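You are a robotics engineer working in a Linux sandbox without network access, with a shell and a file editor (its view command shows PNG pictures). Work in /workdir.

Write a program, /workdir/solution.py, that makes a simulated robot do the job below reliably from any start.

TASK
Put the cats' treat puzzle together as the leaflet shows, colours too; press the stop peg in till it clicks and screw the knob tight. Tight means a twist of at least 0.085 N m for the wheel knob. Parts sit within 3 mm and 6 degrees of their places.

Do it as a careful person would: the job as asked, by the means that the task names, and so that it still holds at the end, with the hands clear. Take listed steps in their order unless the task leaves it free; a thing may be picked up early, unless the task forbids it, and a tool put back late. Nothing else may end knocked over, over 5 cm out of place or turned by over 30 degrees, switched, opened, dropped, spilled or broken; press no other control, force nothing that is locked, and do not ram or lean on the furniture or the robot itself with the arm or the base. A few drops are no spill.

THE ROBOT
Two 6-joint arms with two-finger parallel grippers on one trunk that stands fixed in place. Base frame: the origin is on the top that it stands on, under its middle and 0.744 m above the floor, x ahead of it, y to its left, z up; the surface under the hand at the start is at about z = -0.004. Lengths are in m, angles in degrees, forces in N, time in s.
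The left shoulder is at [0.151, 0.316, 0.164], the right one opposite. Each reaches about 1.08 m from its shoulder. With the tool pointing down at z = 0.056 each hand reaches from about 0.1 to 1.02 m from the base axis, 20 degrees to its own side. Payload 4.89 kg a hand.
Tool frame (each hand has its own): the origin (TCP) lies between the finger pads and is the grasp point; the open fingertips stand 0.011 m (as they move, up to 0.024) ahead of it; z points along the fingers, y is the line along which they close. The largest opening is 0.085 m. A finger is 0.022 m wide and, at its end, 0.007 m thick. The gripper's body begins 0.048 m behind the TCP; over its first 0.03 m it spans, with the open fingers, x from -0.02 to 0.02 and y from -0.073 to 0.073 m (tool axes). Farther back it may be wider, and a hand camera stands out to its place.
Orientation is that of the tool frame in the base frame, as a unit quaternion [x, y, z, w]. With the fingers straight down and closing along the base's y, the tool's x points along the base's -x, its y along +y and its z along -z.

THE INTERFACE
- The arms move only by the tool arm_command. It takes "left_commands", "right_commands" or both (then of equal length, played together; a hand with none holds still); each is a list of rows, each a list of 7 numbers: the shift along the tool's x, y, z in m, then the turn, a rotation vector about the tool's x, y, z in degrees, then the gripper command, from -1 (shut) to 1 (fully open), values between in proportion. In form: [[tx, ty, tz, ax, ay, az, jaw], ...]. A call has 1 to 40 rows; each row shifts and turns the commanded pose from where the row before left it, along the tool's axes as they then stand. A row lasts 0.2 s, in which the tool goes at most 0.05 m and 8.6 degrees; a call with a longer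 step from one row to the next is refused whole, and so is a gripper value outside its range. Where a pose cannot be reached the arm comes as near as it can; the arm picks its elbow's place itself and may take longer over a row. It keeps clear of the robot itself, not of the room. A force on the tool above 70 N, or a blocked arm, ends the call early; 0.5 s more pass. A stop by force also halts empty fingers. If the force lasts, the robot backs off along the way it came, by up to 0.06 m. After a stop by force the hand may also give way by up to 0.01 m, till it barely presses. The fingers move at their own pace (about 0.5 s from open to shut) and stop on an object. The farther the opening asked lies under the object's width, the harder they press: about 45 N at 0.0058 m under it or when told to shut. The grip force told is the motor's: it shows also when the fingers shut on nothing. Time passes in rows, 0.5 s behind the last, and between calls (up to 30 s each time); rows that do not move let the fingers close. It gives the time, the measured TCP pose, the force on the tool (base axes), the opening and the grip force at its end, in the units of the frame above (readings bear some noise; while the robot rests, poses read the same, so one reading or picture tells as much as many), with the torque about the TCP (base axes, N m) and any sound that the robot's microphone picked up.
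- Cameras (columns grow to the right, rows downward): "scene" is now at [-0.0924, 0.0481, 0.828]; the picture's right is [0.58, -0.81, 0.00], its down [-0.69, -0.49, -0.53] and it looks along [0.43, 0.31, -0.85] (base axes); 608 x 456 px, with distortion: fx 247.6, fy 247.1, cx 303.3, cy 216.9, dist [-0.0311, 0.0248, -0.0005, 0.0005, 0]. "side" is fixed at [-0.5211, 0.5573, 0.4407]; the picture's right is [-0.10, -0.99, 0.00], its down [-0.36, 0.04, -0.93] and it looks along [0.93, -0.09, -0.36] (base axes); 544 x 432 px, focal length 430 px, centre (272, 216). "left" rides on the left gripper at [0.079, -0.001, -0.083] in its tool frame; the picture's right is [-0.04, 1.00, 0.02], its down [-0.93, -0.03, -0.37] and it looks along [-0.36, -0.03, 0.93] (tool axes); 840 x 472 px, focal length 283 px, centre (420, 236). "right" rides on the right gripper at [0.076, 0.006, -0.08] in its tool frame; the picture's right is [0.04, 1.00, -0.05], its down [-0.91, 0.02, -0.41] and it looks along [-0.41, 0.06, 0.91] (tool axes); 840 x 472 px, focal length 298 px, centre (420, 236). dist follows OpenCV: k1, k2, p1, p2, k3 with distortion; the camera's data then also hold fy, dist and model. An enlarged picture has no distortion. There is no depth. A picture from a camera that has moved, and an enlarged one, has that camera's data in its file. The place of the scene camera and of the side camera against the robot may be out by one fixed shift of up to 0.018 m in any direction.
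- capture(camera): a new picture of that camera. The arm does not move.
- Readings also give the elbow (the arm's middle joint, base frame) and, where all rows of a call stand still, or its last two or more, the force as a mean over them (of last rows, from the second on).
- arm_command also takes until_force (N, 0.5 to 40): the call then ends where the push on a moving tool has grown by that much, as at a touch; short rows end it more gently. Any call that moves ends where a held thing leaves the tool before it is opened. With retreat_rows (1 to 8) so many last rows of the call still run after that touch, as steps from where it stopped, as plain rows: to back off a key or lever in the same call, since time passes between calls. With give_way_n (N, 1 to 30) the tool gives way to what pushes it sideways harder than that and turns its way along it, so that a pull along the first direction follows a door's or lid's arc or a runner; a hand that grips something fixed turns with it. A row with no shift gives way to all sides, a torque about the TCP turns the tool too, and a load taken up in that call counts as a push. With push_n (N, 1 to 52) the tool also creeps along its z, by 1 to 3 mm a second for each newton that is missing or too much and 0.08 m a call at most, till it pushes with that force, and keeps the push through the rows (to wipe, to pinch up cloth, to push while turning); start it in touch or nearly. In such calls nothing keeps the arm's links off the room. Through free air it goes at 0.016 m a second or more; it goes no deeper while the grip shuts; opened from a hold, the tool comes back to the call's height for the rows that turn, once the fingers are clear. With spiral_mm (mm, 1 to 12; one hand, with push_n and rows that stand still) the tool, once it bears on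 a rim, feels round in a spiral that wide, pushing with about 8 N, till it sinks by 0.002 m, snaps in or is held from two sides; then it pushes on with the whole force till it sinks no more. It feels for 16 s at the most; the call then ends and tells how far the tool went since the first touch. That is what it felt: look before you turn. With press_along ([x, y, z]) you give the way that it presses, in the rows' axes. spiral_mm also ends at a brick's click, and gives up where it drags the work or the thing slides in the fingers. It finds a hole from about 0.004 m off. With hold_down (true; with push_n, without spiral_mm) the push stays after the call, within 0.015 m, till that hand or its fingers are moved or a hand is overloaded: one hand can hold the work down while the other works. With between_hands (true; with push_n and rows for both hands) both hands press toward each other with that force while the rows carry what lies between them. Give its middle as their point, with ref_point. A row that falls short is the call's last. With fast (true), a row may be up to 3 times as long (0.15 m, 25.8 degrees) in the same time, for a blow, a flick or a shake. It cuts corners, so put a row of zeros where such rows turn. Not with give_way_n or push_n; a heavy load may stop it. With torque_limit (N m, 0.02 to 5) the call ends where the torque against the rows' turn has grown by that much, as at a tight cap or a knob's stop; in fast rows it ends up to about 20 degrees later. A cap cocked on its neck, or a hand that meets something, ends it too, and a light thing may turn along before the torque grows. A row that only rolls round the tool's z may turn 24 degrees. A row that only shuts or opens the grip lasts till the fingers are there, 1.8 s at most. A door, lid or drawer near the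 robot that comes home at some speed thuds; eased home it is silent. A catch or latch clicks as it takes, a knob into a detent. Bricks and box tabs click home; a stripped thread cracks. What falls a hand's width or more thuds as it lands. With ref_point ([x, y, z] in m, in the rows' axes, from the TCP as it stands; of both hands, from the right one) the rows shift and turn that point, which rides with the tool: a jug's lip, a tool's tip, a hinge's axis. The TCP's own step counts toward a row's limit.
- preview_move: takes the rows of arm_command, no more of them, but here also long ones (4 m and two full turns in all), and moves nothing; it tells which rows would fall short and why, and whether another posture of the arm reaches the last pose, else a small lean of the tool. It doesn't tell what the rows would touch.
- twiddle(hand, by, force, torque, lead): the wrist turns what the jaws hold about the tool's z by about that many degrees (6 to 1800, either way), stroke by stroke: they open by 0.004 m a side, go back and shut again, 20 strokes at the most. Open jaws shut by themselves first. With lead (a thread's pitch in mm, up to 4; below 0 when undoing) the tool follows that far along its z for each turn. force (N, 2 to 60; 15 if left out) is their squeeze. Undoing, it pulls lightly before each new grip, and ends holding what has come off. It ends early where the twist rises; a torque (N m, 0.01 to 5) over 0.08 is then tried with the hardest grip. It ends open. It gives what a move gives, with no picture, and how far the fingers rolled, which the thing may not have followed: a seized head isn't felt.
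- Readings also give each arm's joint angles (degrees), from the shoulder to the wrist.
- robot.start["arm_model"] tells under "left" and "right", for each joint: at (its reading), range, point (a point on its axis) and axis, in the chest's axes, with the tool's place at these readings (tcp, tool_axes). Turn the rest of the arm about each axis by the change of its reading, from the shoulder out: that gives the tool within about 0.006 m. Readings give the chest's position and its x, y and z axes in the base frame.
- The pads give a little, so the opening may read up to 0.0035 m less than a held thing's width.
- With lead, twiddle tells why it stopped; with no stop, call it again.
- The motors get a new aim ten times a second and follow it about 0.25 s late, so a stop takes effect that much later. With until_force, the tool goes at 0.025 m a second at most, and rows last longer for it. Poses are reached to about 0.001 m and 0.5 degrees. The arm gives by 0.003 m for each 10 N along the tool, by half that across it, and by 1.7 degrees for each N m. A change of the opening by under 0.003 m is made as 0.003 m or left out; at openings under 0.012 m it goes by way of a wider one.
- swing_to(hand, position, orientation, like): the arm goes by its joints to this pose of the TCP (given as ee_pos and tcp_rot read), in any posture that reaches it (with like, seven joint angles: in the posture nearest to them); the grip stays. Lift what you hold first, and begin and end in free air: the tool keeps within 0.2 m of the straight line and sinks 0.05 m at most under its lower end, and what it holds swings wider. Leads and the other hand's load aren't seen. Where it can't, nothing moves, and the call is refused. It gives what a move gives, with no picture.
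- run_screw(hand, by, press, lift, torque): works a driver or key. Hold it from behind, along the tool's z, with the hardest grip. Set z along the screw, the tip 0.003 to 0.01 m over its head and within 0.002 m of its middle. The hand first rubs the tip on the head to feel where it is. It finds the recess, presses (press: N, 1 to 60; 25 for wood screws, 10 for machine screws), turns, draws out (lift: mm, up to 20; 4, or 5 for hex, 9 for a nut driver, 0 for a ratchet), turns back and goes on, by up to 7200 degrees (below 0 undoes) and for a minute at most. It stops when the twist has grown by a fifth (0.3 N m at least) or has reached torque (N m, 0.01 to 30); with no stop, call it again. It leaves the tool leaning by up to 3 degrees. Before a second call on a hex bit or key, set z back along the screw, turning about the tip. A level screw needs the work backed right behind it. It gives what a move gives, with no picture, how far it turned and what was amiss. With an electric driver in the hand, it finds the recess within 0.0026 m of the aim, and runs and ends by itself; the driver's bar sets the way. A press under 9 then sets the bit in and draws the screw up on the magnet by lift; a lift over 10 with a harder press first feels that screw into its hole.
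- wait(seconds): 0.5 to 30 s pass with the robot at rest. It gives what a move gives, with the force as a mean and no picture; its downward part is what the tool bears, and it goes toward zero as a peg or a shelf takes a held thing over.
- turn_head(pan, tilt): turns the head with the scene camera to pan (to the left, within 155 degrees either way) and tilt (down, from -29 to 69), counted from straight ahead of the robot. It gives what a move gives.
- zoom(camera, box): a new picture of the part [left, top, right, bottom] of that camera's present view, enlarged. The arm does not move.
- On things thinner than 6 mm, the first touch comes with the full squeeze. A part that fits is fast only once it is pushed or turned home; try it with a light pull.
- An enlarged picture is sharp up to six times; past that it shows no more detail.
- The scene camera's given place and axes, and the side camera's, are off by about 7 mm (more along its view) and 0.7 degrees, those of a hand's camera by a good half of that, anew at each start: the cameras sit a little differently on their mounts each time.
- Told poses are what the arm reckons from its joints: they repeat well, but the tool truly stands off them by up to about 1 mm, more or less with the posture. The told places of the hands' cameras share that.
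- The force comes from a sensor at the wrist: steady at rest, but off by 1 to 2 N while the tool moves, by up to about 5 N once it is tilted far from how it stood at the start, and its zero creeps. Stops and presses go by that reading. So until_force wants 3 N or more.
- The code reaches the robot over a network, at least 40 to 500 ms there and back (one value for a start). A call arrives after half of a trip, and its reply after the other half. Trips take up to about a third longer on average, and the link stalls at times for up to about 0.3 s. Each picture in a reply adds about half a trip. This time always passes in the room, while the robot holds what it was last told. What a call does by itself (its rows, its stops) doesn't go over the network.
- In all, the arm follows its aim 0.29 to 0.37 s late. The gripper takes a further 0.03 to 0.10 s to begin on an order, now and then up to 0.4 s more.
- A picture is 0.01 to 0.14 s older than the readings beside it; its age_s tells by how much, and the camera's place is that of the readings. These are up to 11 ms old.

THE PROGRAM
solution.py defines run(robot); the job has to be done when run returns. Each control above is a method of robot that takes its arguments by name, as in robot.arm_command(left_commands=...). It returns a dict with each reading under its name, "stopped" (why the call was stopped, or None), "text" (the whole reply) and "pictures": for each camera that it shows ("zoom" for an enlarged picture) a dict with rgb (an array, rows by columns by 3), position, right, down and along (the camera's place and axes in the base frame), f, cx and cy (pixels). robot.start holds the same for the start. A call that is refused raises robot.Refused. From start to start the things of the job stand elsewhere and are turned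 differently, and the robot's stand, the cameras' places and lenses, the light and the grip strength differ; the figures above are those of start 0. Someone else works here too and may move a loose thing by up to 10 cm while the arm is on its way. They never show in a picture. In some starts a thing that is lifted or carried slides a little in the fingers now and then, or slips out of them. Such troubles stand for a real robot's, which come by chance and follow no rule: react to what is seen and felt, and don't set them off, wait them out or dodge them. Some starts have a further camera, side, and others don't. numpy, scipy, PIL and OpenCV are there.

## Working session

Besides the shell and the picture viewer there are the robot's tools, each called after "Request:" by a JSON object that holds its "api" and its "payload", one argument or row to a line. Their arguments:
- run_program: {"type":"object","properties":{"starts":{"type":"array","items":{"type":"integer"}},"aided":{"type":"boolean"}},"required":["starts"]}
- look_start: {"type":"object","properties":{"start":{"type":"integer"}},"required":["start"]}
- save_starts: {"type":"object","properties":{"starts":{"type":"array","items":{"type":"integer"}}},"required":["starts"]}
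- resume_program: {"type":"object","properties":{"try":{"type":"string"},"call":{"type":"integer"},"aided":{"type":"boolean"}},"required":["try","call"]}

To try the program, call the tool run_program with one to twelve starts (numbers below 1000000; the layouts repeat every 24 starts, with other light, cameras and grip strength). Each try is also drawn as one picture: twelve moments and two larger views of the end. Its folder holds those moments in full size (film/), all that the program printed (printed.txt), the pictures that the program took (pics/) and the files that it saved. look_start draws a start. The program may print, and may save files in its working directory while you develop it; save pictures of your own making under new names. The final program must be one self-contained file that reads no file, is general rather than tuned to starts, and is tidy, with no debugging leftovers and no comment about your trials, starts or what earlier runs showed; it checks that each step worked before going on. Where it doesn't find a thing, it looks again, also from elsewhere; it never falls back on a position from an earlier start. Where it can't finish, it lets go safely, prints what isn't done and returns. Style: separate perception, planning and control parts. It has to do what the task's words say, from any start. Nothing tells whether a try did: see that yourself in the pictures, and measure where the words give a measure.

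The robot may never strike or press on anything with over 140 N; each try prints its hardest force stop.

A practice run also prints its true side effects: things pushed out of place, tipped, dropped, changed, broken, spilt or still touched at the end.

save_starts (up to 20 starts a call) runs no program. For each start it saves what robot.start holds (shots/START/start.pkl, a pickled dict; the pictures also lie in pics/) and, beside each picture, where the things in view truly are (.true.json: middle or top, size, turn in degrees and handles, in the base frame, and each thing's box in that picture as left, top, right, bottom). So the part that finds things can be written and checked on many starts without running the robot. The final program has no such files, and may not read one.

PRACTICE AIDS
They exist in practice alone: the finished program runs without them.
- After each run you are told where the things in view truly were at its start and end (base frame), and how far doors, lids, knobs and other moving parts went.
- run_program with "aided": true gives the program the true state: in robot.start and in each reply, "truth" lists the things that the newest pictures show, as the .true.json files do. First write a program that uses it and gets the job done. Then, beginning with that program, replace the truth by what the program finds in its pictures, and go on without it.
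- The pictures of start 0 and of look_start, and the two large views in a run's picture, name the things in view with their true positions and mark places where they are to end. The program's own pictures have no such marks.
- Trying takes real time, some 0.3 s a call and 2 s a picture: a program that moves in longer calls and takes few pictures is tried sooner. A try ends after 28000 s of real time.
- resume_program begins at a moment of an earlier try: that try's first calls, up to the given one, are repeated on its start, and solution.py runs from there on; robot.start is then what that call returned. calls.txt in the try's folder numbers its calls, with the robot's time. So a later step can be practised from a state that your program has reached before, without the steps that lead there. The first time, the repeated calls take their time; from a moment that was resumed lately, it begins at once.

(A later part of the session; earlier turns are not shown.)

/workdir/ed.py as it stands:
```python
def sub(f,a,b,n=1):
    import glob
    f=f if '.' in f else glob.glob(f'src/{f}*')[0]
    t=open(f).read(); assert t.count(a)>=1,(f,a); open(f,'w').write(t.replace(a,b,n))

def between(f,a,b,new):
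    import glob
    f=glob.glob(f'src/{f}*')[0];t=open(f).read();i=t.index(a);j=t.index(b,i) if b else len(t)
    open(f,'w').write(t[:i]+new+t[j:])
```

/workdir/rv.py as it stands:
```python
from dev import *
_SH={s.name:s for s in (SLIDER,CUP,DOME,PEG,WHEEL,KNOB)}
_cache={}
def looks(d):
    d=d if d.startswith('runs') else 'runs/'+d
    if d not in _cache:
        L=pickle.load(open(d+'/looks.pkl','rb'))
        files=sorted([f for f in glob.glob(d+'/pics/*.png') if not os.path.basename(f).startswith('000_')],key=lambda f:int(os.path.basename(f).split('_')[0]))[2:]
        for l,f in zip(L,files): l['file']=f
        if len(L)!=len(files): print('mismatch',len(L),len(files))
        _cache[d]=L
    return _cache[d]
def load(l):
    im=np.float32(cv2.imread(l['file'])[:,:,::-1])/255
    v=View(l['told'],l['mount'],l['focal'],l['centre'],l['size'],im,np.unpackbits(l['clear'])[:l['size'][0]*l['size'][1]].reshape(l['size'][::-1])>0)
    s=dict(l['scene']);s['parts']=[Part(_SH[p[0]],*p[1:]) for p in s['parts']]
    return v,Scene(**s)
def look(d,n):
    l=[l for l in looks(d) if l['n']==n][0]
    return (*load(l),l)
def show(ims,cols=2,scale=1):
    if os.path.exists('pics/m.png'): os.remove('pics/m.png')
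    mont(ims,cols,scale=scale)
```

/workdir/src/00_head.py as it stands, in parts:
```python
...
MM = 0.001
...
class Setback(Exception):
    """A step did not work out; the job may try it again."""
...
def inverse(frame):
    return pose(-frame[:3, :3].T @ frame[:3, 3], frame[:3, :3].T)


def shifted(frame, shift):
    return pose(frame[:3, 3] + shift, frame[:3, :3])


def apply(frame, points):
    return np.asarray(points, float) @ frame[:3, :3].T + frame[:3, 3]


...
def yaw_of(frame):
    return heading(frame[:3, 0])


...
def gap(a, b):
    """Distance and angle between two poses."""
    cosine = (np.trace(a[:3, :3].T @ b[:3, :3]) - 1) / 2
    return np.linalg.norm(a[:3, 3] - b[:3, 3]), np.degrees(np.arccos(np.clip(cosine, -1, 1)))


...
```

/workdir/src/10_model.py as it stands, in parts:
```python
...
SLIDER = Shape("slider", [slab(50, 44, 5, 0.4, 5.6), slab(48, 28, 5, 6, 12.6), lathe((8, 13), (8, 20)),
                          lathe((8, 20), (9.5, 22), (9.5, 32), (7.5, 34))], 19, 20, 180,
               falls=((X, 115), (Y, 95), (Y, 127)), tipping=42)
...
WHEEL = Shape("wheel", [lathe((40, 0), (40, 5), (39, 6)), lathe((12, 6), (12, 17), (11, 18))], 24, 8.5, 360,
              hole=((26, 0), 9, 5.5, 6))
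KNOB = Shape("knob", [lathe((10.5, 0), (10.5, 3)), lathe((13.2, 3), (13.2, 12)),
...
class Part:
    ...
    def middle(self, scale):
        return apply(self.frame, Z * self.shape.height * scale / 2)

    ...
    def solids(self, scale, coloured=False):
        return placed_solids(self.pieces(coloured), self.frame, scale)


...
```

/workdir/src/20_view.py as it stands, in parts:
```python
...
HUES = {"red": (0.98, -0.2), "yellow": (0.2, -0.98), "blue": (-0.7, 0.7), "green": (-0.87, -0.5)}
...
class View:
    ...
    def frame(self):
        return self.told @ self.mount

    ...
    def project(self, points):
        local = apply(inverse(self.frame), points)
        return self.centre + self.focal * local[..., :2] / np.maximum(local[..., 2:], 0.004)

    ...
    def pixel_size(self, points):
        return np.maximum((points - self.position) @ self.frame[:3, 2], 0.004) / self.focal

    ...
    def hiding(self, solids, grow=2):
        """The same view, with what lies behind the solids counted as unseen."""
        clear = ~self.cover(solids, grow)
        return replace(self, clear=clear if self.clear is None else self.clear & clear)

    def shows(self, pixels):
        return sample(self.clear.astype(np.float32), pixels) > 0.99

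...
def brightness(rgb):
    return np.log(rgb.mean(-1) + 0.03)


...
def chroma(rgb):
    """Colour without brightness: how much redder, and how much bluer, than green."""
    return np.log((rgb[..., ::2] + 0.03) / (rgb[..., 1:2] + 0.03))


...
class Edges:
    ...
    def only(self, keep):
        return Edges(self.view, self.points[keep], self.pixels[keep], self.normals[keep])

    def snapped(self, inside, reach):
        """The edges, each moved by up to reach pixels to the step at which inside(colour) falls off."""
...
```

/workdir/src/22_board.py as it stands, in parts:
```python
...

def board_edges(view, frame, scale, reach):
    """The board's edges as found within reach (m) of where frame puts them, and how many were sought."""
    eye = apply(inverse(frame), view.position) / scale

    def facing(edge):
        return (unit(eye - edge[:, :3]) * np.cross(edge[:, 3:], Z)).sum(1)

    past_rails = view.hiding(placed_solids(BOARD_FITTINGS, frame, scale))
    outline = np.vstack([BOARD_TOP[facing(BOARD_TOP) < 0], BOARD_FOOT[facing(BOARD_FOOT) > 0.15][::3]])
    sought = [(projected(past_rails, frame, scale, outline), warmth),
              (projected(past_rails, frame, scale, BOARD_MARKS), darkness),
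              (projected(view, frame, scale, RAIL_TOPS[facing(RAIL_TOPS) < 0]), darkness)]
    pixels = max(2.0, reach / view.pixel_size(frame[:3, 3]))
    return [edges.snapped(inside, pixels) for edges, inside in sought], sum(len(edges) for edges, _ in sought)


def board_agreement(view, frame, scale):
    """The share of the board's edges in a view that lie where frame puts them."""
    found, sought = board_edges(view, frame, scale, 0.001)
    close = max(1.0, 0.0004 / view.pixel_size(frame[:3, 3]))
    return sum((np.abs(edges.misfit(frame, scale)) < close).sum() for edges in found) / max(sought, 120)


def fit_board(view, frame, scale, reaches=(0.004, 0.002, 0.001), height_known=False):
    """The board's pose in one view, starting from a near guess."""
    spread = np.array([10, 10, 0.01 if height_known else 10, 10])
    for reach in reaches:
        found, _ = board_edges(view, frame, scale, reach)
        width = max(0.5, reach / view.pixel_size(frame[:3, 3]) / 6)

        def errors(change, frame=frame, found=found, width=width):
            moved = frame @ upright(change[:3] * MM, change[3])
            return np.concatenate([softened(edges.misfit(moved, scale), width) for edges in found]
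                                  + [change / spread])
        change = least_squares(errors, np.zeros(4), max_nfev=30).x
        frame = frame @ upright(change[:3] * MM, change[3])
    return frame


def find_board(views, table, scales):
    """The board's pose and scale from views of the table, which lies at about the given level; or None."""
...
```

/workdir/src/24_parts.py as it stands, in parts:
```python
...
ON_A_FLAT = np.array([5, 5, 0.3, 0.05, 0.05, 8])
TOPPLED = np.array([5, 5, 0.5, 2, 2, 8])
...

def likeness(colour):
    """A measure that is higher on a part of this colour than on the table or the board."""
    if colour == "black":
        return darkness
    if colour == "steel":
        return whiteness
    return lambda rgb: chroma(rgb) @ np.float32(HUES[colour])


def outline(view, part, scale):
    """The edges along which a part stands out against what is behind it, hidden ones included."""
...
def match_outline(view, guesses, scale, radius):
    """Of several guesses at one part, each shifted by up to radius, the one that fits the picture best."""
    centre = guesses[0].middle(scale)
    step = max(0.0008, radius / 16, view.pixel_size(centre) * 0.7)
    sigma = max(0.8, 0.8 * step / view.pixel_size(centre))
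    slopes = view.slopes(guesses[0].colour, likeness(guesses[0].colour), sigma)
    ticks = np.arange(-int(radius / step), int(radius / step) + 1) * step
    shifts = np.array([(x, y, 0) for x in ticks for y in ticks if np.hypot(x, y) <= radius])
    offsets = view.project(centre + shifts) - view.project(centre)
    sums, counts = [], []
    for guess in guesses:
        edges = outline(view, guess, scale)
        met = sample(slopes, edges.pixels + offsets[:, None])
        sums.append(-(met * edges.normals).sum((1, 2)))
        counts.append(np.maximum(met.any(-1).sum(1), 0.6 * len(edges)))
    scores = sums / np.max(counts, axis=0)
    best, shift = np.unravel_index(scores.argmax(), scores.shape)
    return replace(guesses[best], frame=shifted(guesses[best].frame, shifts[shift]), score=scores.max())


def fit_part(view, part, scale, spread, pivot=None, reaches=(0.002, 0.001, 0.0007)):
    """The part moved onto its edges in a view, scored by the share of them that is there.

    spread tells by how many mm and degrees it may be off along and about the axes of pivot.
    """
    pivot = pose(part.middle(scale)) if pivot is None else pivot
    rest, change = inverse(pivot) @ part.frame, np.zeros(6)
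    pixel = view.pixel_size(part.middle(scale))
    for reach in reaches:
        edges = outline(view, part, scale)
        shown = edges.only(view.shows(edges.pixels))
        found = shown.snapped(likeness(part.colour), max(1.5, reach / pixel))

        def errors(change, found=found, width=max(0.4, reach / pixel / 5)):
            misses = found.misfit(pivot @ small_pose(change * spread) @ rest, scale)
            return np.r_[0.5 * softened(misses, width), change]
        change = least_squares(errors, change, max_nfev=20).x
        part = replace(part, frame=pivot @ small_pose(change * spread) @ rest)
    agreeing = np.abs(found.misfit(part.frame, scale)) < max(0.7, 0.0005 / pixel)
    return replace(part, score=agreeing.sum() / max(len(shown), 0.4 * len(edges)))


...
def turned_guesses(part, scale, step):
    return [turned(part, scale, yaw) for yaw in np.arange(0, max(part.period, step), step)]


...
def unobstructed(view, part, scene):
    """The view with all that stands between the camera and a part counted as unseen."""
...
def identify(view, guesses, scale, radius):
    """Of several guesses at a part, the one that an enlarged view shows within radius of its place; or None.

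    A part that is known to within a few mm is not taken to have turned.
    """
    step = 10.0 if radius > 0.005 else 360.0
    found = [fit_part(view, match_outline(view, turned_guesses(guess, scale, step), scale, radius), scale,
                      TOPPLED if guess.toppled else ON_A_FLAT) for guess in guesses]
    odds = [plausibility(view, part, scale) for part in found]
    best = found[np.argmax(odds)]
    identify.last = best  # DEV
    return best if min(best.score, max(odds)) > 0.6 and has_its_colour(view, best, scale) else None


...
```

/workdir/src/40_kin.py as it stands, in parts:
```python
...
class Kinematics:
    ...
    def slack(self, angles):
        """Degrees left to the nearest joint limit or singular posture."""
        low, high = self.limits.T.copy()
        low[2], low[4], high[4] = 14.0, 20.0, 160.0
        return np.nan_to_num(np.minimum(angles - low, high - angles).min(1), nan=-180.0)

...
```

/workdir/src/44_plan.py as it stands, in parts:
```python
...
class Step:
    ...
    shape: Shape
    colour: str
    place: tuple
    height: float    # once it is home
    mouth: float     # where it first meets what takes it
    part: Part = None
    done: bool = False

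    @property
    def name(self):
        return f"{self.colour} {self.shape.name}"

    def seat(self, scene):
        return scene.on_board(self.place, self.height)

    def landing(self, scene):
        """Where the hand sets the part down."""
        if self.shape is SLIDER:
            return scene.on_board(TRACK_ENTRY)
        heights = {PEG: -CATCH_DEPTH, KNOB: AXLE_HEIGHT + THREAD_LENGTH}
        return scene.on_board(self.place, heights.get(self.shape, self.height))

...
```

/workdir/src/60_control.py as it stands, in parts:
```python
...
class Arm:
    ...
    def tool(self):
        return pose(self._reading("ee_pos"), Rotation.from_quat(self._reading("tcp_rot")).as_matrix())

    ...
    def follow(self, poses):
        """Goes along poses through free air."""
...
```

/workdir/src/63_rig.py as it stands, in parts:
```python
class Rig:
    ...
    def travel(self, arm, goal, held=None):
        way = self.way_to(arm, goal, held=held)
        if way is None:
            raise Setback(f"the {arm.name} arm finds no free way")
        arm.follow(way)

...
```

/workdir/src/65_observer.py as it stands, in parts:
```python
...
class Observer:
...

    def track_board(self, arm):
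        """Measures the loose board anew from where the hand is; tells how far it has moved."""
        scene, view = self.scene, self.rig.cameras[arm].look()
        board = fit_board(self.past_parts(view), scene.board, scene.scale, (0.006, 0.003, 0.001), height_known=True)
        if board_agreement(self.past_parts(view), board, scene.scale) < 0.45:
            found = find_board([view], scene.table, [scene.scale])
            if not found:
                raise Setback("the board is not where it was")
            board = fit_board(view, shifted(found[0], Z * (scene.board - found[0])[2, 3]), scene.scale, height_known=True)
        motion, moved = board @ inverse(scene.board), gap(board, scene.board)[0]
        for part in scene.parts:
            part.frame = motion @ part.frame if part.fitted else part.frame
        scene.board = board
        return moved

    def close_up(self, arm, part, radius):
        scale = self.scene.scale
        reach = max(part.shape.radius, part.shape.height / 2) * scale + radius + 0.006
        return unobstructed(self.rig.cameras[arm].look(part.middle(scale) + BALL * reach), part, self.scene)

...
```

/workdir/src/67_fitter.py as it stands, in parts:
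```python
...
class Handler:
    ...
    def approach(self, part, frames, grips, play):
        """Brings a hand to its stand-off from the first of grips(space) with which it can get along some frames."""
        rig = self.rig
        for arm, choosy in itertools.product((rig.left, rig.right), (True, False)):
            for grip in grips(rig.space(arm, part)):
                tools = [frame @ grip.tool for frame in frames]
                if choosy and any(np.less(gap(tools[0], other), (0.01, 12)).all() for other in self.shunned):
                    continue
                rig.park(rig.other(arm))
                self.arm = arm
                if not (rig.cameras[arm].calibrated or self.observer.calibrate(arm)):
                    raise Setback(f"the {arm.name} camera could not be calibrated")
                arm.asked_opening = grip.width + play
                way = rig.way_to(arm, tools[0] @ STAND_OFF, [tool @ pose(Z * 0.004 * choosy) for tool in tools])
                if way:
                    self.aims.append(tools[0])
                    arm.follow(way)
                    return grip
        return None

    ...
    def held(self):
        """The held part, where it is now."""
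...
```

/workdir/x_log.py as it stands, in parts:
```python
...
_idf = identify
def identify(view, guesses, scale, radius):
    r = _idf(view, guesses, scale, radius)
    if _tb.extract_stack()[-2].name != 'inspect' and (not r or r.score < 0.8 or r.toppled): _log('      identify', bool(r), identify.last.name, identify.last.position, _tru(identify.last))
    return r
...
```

View /workdir/pics/m.png

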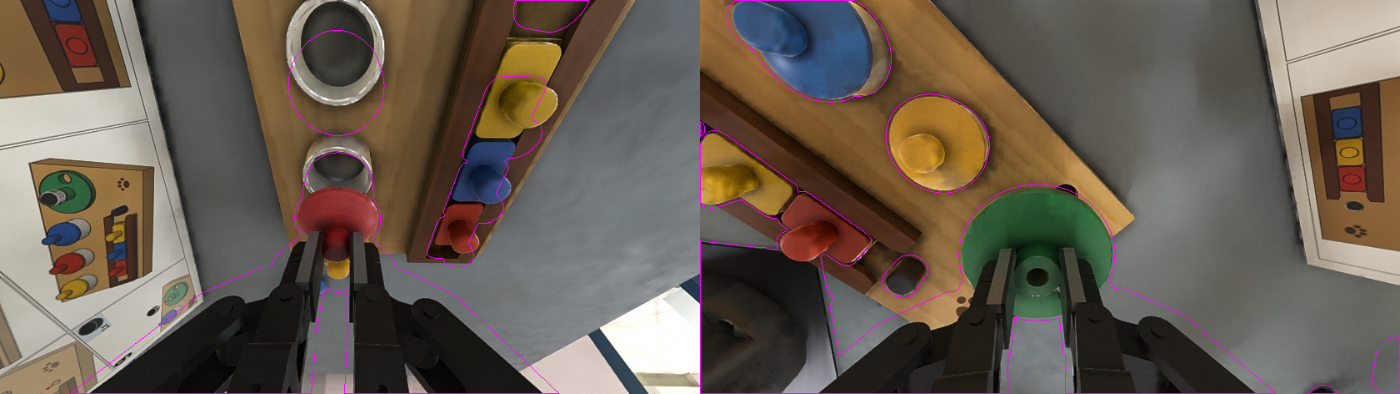

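```bash
cd /workdir && grep -n "fit_board\|board_agreement\|board_edges" src/*.py | cut -c1-170; python3 - <<'E'
from ed import *
sub('10','hole=((26, 0), 9, 5.5, 6))','hole=((27, 0), 9, 0, 6))')
sub('10','''    @property
    def period(self):''','''    @property
    def in_track(self):
        return self.shape is SLIDER and self.sunk > 0

    @property
    def period(self):''')
sub('24','''def likeness(colour):
    """A measure that is higher on a part of this colour than on the table or the board."""''','''def likeness(colour, top_only=False):
    """A measure that is higher on a part of this colour, or on its lit top, than on what lies round it."""''')
sub('24','chroma(rgb) @ np.float32(HUES[colour])','chroma(rgb) @ np.float32(HUES[colour]) + (0.7 * brightness(rgb) if top_only else 0)')
sub('24','''    slopes = view.slopes(guesses[0].colour, likeness(guesses[0].colour), sigma)
''','''    looks = guesses[0].colour, guesses[0].in_track
    slopes = view.slopes(looks, likeness(*looks), sigma)
''')
sub('24','shown.snapped(likeness(part.colour), ','shown.snapped(likeness(part.colour, part.in_track), ')
sub('24','''    step = 10.0 if radius > 0.005 else 360.0
    found = [fit_part(view, match_outline(view, turned_guesses(guess, scale, step), scale, radius), scale,
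                      TOPPLED if guess.toppled else ON_A_FLAT) for guess in guesses]
''','''    step = 120 / guesses[0].shape.radius if radius > 0.005 else 360.0
    matches = [match_outline(view, turned_guesses(guess, scale, step), scale, radius) for guess in guesses]
    found = [fit_part(view, part, scale, TOPPLED if part.toppled else ON_A_FLAT) for part in guesses[:1] + matches]
''')
sub('24','''def identify(''','''def landmarks(view, scene):
    """The edges that a view shows of the parts on the board, in the board's frame, each with its measure."""
    scale, marks = scene.scale, []
    for part in scene.parts:
        if part.fitted and view.shows(view.project(part.middle(scale))):
            edges = outline(unobstructed(view, part, scene), part, scale)
            edges = edges.only(np.flatnonzero(edges.view.shows(edges.pixels))[::3])
            edges.points = apply(inverse(scene.board) @ part.frame, edges.points * scale) / scale
            marks.append((edges, likeness(part.colour, part.in_track)))
    return marks


def follow_board(view, scene):
    """The board's pose in a new view, be it where it was, a little off or elsewhere; None if it is not seen."""
    scale, marks = scene.scale, landmarks(view, scene)
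    bare = view.hiding([solid for part in scene.parts for solid in part.solids(scale)], 3)
    near = fit_board(bare, scene.board, scale, (0.002, 0.001, 0.001), (0.7, 0.7, 0.01, 0.5), marks)
    off = fit_board(bare, scene.board, scale, (0.006, 0.003, 0.001), (10, 10, 0.01, 10), marks)
    agreements = [board_agreement(bare, frame, scale, marks) for frame in (near, off)]
    if max(agreements) > 0.55:
        return off if agreements[1] > agreements[0] + 0.05 else near
    found = find_board([view], scene.table, [scale])
    if not found:
        return None
    return fit_board(view, shifted(found[0], Z * (scene.board - found[0])[2, 3]), scale, spread=(10, 10, 0.01, 10))


def identify(''')
sub('22','def board_edges(view, frame, scale, reach):','def board_edges(view, frame, scale, reach, marks=()):')
sub('22','''    pixels = max(2.0, reach / view.pixel_size(frame[:3, 3]))
''','''    sought += [(replace(edges, pixels=view.project(apply(frame, edges.points * scale))), inside)
               for edges, inside in marks]
    pixels = max(2.0, reach / view.pixel_size(frame[:3, 3]))
''')
sub('22','def board_agreement(view, frame, scale):','def board_agreement(view, frame, scale, marks=()):')
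sub('22','board_edges(view, frame, scale, 0.001)','board_edges(view, frame, scale, 0.001, marks)')
sub('22','''reaches=(0.004, 0.002, 0.001), height_known=False):
    """The board's pose in one view, starting from a near guess."""
    spread = np.array([10, 10, 0.01 if height_known else 10, 10])
''','''reaches=(0.004, 0.002, 0.001), spread=(10, 10, 10, 10), marks=()):
    """The board's pose in one view, from a guess that may be off by spread in x, y, z (mm) and yaw."""
''')
sub('22','found, _ = board_edges(view, frame, scale, reach)','found, _ = board_edges(view, frame, scale, reach, marks)')
between('65','    def track_board','    def close_up','''    def track_board(self, arm, held=None):
        """Measures the loose board anew, from higher up if need be; tells whether it is about where it was."""
        scene, start = self.scene, arm.tool
        while (board := follow_board(self.rig.cameras[arm].look(), scene)) is None:
            if arm.tool[2, 3] > scene.table + 0.3:
                raise Setback("the board is not to be seen")
            self.rig.travel(arm, shifted(arm.tool, Z * 0.1), held)
        motion, moved = board @ inverse(scene.board), max(gap(board, scene.board)[0], gap(arm.tool, start)[0])
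        for part in scene.parts:
            part.frame = motion @ part.frame if part.fitted else part.frame
        scene.board = board
        return moved < 0.005 and abs(yaw_of(motion)) < 3

''')
sub('63','''        arm.follow(way)

''','''        start = arm.tool
        arm.follow(way)
        if held:
            held.frame = arm.tool @ inverse(start) @ held.frame

''')
sub('40','''        low[2], low[4], high[4] = 14.0, 20.0, 160.0''','''        low[2], high[2], low[4], high[4] = 14.0, 160.0, 20.0, 160.0''')
E
cat > t_track.py <<'E'
from rv import *
import time
R=[]
for d in sorted(glob.glob('runs/019_*')):
    for l in looks(d):
        if l['by'][-1]!='track_board': continue
        b=[t for t in l['truth'] if t['name']=='puzzle board']
        if not b: continue
        v,sc=load(l);t0=time.time();f=follow_board(v,sc);t0=time.time()-t0
        pe=np.linalg.norm(sc.board[:2,3]-b[0]['centre'][:2])/MM
        e=99 if f is None else np.linalg.norm(f[:2,3]-b[0]['centre'][:2])/MM
        bare=v.hiding([solid for part in sc.parts for solid in part.solids(sc.scale)], 3)
        a=0 if f is None else board_agreement(bare,f,sc.scale,landmarks(v,sc))
        R.append((e,a,t0,pe))
        if e>1.8 or a<0.62 or pe>3: print(d[9:],l['n'],l['by'][-2],'prior %.1f err %.1f agr %.2f'%(pe,e,a))
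print(len(R),np.percentile(R,[5,50,95],axis=0))
E
python3 t_track.py
```

```text
src/22_board.py:44:def board_edges(view, frame, scale, reach):
src/22_board.py:60:def board_agreement(view, frame, scale):
src/22_board.py:62:    found, sought = board_edges(view, frame, scale, 0.001)
src/22_board.py:67:def fit_board(view, frame, scale, reaches=(0.004, 0.002, 0.001), height_known=False):
src/22_board.py:71:        found, _ = board_edges(view, frame, scale, reach)
src/22_board.py:104:        frame = fit_board(view, frame, scale, (0.010, 0.005, 0.002))
src/22_board.py:106:        found.append((board_agreement(view, frame, scale),
src/22_board.py:127:    seen_at = [[fit_board(view, frame, scale, (0.014, 0.008, 0.004, 0.002)) for view in group] for group in groups]
src/22_board.py:130:        found = [[edges for view, at in zip(group, places) for edges in board_edges(view, at, size, 0.001)[0]]
src/22_board.py:140:    agreement = [board_agreement(view, at, size) for at, group in zip(boards, groups) for view in group]
src/65_observer.py:75:        board = fit_board(self.past_parts(view), scene.board, scene.scale, (0.006, 0.003, 0.001), height_known=True)
src/65_observer.py:76:        if board_agreement(self.past_parts(view), board, scene.scale) < 0.45:
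src/65_observer.py:80:            board = fit_board(view, shifted(found[0], Z * (scene.board - found[0])[2, 3]), scene.scale, height_known=True)
start10 464 come_to prior 40.8 err 0.8 agr 0.55
start11 85 insert prior 0.5 err 0.7 agr 0.62
start13 348 insert prior 6.4 err 0.2 agr 0.73
start13 352 insert prior 14.7 err 12.5 agr 0.46
start13 384 insert prior 13.2 err 99.0 agr 0.00
start13 414 insert prior 9.8 err 0.2 agr 0.62
start13 443 insert prior 7.3 err 0.1 agr 0.63
start13 551 come_to prior 6.0 err 0.6 agr 0.75
start3 289 insert prior 0.4 err 0.4 agr 0.58
start3 430 come_to prior 19.3 err 0.4 agr 0.55
start4 382 come_to prior 34.2 err 0.4 agr 0.48
start7 451 insert prior 1.0 err 0.8 agr 0.62
start7 469 come_to prior 25.1 err 0.6 agr 0.56
393 [[0.175 0.691 0.072 0.176]
 [0.531 0.832 0.152 0.54 ]
 [1.026 0.965 0.354 1.192]]
```

```bash
cd /workdir && wc -l src/*.py && cat src/00_head.py src/10_model.py
```

```text
    93 src/00_head.py
   179 src/10_model.py
   175 src/20_view.py
   144 src/22_board.py
   117 src/23_leaflet.py
   259 src/24_parts.py
    82 src/40_kin.py
   224 src/41_space.py
   231 src/44_plan.py
   112 src/60_control.py
    68 src/61_camera.py
    42 src/63_rig.py
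   170 src/65_observer.py
   294 src/67_fitter.py
   121 src/80_job.py
  2311 total
"""Assembles the cats' treat puzzle by sight and touch."""
import itertools
import re
from collections import Counter
from contextlib import suppress
from dataclasses import dataclass, field, replace

import cv2
import numpy as np
from scipy import ndimage
from scipy.optimize import least_squares, minimize
from scipy.sparse.csgraph import dijkstra
from scipy.spatial import ConvexHull
from scipy.spatial.transform import Rotation

MM = 0.001
X, Y, Z = np.eye(3)


class Setback(Exception):
    """A step did not work out; the job may try it again."""


# ======================================================================================
# Geometry
# ======================================================================================

def unit(v):
    return v / np.maximum(np.linalg.norm(v, axis=-1, keepdims=True), 1e-12)


def wrap(angle, period=360.0):
    return (angle + period / 2) % period - period / 2


def turn(axis, degrees):
    return Rotation.from_rotvec(np.radians(degrees) * np.asarray(axis, float)).as_matrix()


def pose(position=(0, 0, 0), axes=np.eye(3)):
    frame = np.eye(4)
    frame[:3, :3], frame[:3, 3] = axes, position
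    return frame


def upright(position, yaw=0.0):
    return pose(position, turn(Z, yaw))


def small_pose(six):
    """Pose from a shift in mm and a rotation vector in degrees."""
    return pose(np.asarray(six[:3]) * MM, cv2.Rodrigues(np.radians(six[3:6]))[0])


def inverse(frame):
    return pose(-frame[:3, :3].T @ frame[:3, 3], frame[:3, :3].T)


def shifted(frame, shift):
    return pose(frame[:3, 3] + shift, frame[:3, :3])


def apply(frame, points):
    return np.asarray(points, float) @ frame[:3, :3].T + frame[:3, 3]


def heading(vector):
    return np.degrees(np.arctan2(vector[1], vector[0]))


def yaw_of(frame):
    return heading(frame[:3, 0])


def lean_of(frame):
    return np.degrees(np.arccos(np.clip(frame[2, 2], -1, 1)))


def gap(a, b):
    """Distance and angle between two poses."""
    cosine = (np.trace(a[:3, :3].T @ b[:3, :3]) - 1) / 2
    return np.linalg.norm(a[:3, 3] - b[:3, 3]), np.degrees(np.arccos(np.clip(cosine, -1, 1)))


def straight(a, b, step=0.04, angle=8.0):
    """Poses along the straight way from a (left out) to b."""
    distance, swing = gap(a, b)
    count = int(max(1, np.ceil(distance / step), np.ceil(swing / angle)))
    spin = Rotation.from_matrix(a[:3, :3].T @ b[:3, :3]).as_rotvec()
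    return [pose(a[:3, 3] + (b[:3, 3] - a[:3, 3]) * k, a[:3, :3] @ cv2.Rodrigues(spin * k)[0])
            for k in np.arange(1, count + 1) / count]


# ======================================================================================
# What the puzzle looks like, in mm for a board 300 mm long; the true scale is measured
# ======================================================================================

def ring(radius, z, centre=(0, 0), count=48):
    a = np.arange(count) * 2 * np.pi / count
    return np.c_[centre[0] + radius * np.cos(a), centre[1] + radius * np.sin(a), np.full(count, z)]


def lathe(*profile):
    """Corner points of a convex round solid, from (radius, height) pairs."""
    return np.vstack([ring(radius, z) for radius, z in profile])


def slab(length, width, corner, low, high):
    """Corner points of a plate with rounded corners."""
    return np.vstack([ring(corner, z, (i * (length / 2 - corner), j * (width / 2 - corner)), 16)
                      for z in (low, high) for i in (-1, 1) for j in (-1, 1)])


@dataclass(eq=False)
class Shape:
    """A kind of part; its origin is the middle of the face that it stands on."""
    name: str
    solids: list          # convex pieces
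    grip_width: float
    grip_low: float       # how far down the fingertips go
    period: float = 0.0   # degrees after which it looks the same again; 0 if it is round
    hole: tuple = None    # centre, radius, and lower and upper end of the lit wall of a hole in its top
    bare: int = 0         # how many of its lowest pieces do not have its colour
    falls: tuple = ()     # axis and angle of each way in which it can lie when it is not upright
    tipping: float = 30.0  # degrees of lean from which it surely drops back on its foot

    def __post_init__(self):
        self.points = np.vstack(self.solids)
        self.height = self.points[:, 2].max()
        self.radius = np.linalg.norm(self.points[:, :2], axis=1).max()


SLIDER = Shape("slider", [slab(50, 44, 5, 0.4, 5.6), slab(48, 28, 5, 6, 12.6), lathe((8, 13), (8, 20)),
                          lathe((8, 20), (9.5, 22), (9.5, 32), (7.5, 34))], 19, 20, 180,
               falls=((X, 115), (Y, 95), (Y, 127)), tipping=42)
CUP = Shape("cup", [lathe((20.5, 0), (23, 2.5), (23, 29), (22, 30))], 46, 18, hole=((0, 0), 20, 5, 30),
            falls=((Y, 90), (Y, 180)))
DOME = Shape("dome", [lathe((17, 0), (19.4, 2.5), (19.4, 6)),
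                      lathe((25, 6), (25, 9), (21.5, 14), (16.5, 17.5), (7, 21)),
                      lathe((7, 21), (8.5, 23.5), (8.5, 31.5), (7.6, 33.5), (5.5, 34.5))], 17, 22.5,
             falls=((Y, 126),), tipping=42)
PEG = Shape("stop peg", [lathe((5.5, 0), (7, 2), (7, 12)), lathe((10, 12), (10, 28), (8, 30))], 20, 19.5, bare=1,
            falls=((Y, 90), (Y, 180)), tipping=0)
WHEEL = Shape("wheel", [lathe((40, 0), (40, 5), (39, 6)), lathe((12, 6), (12, 17), (11, 18))], 24, 8.5, 360,
              hole=((27, 0), 9, 0, 6))
KNOB = Shape("knob", [lathe((10.5, 0), (10.5, 3)), lathe((13.2, 3), (13.2, 12)),
                      lathe((12, 12), (9.5, 15), (5, 16.5), (0.5, 17))], 27, 3, falls=((Y, 90), (Y, 180)))
SHAPES = {"red": (SLIDER, DOME), "yellow": (SLIDER, DOME), "blue": (SLIDER, DOME), "green": (WHEEL,),
          "steel": (CUP,), "black": (PEG, KNOB)}

BOARD_SIZE = np.array([300.0, 190.0, 26.0])
WELLS = [(-115.0, 45.0), (-45.0, 45.0), (25.0, 45.0)]
WELL_RADIUS, WELL_DEPTH = 23.5, 12.0
TRACK_Y = -50.0
SLIDER_STOPS = [(-94.5, TRACK_Y), (-44.0, TRACK_Y), (6.5, TRACK_Y)]
TRACK_ENTRY = (81.0, TRACK_Y)
RAIL_ENDS, RAIL_OUTER, RAIL_INNER, RAIL_HEIGHT = (-148.0, 50.0), 31.2, 14.6, 12.0
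PEG_HOLE, PEG_HOLE_RADIUS, PEG_DEPTH, CATCH_DEPTH = (62.0, TRACK_Y), 7.2, 12.0, 8.0
STUD, STUD_HEIGHT, AXLE_HEIGHT, THREAD_LENGTH = (102.0, 45.0), 27.5, 18.5, 5.0
TREAT_HOLE_OFFSET, TREAT_HOLE_RADIUS = 26.0, 9.0
DOME_DEPTH = 6.0

# The leaflet is measured in its own width; its origin is the middle of its lower edge.
LEAFLET_LEAN, LEAFLET_HEIGHT, LEAFLET_DEPTH = 60.0, 0.73, 0.46
PLAN_MIDDLE, PLAN_LENGTH = (0.3025, 0.116, 0.0), 0.261  # the finished puzzle, drawn from above
LEAFLET_PRINT = [  # how dark its print is, from afar
    " ::::...::.:.: :                ",
    " ..::::.:.:::..:                ",
    ".     .::     .::     :..     *.",
    "      ...     ... ..  ...     . ",
    "  *:.      :::.. :::::..::::::. ",
    " *####*:  ::::::::::::::**:::::.",
    " ######: .**#*:::***#*:::***#::.",
    "  .:*##   .::**: ..::::. .::*:: ",
    "      .      ..:     .:.    ... ",
    "..    .#:     ... #.#.*::    .#.",
    " .......         ..             ",
    ".::::::: .::..   .:**     .:.   ",
    ".**:#:::.:::::.. ::::...*:###   ",
    ".**:::::.:***::..***::..:::*:.  ",
    " .:::::.  ..::.   .:::..:::::.  ",
    "   .....            ....::...   ",
    "..    .#  .#:.       ..:::....  ",
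    "          *#####:.   :########  ",
    "    .    *#####*###  :########  ",
    ".::.:    #########:  :#######*  ",
    ".:::::.   :*######   *#######*  ",
    ".:::::.      ..*#:   *#######*  ",
    ".:::::..........................",
]


def placed_solids(solids, frame, scale):
    return [apply(frame, solid * scale) for solid in solids]


@dataclass(eq=False)
class Part:
    shape: Shape
    colour: str
    frame: np.ndarray
    score: float = 1.0
    fitted: bool = False  # whether it has been set down at its place on the board
    sunk: float = 0.0     # mm of it that are down in a hole

    @property
    def position(self):
        return self.frame[:3, 3]

    @property
    def name(self):
        return f"{self.colour} {self.shape.name}"

    @property
    def sure(self):
        return self.fitted or self.score > (0.8 if self.colour == "black" or self.toppled else 0.7)

    @property
    def toppled(self):
        return lean_of(self.frame) > 45

    @property
    def in_track(self):
        return self.shape is SLIDER and self.sunk > 0

    @property
    def period(self):
        """Degrees about the vertical after which it looks the same again."""
        return self.shape.period if abs(self.frame[2, 2]) > 0.98 else 360.0

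    def middle(self, scale):
        return apply(self.frame, Z * self.shape.height * scale / 2)

    def pieces(self, coloured=False):
        """Its convex pieces, or only those that have its colour, as far as they are not down in a hole."""
        return [np.maximum(solid, (-np.inf, -np.inf, self.sunk))
                for solid in self.shape.solids[self.shape.bare * coloured:] if solid[:, 2].max() > self.sunk]

    def solids(self, scale, coloured=False):
        return placed_solids(self.pieces(coloured), self.frame, scale)


def resting(shape, scale, place, axes):
    """The pose of a part that has the given axes and touches a flat, with its middle over a place."""
    offset = np.r_[axes[:2, 2] * shape.height / 2, (shape.points @ axes[2]).min()]
    return pose(place - offset * scale, axes)


@dataclass
class Scene:
    """All that is known of the table. The board's origin is the middle of its top face."""
    table: float = 0.0
    scale: float = MM
    board: np.ndarray = None
    leaflet: np.ndarray = None
    leaflet_width: float = 0.0
    edges: list = field(default_factory=list)   # of the table, as (point, inward normal)
    parts: list = field(default_factory=list)

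    @property
    def walls(self):
        """The table is open on the side that the leaflet faces; its other edges count as walls."""
        return [(point, normal) for point, normal in self.edges if normal @ self.leaflet[:3, 1] < 0.7]

    def from_edge(self, points):
        """How far inside of the table's edges points lie."""
        return np.min([(points - point) @ normal for point, normal in self.edges] + [points[..., 0] * 0 + 1], axis=0)

    def on_board(self, place, height=0.0, yaw=0.0):
        return self.board @ upright(np.array([*place, height]) * self.scale, yaw)
```

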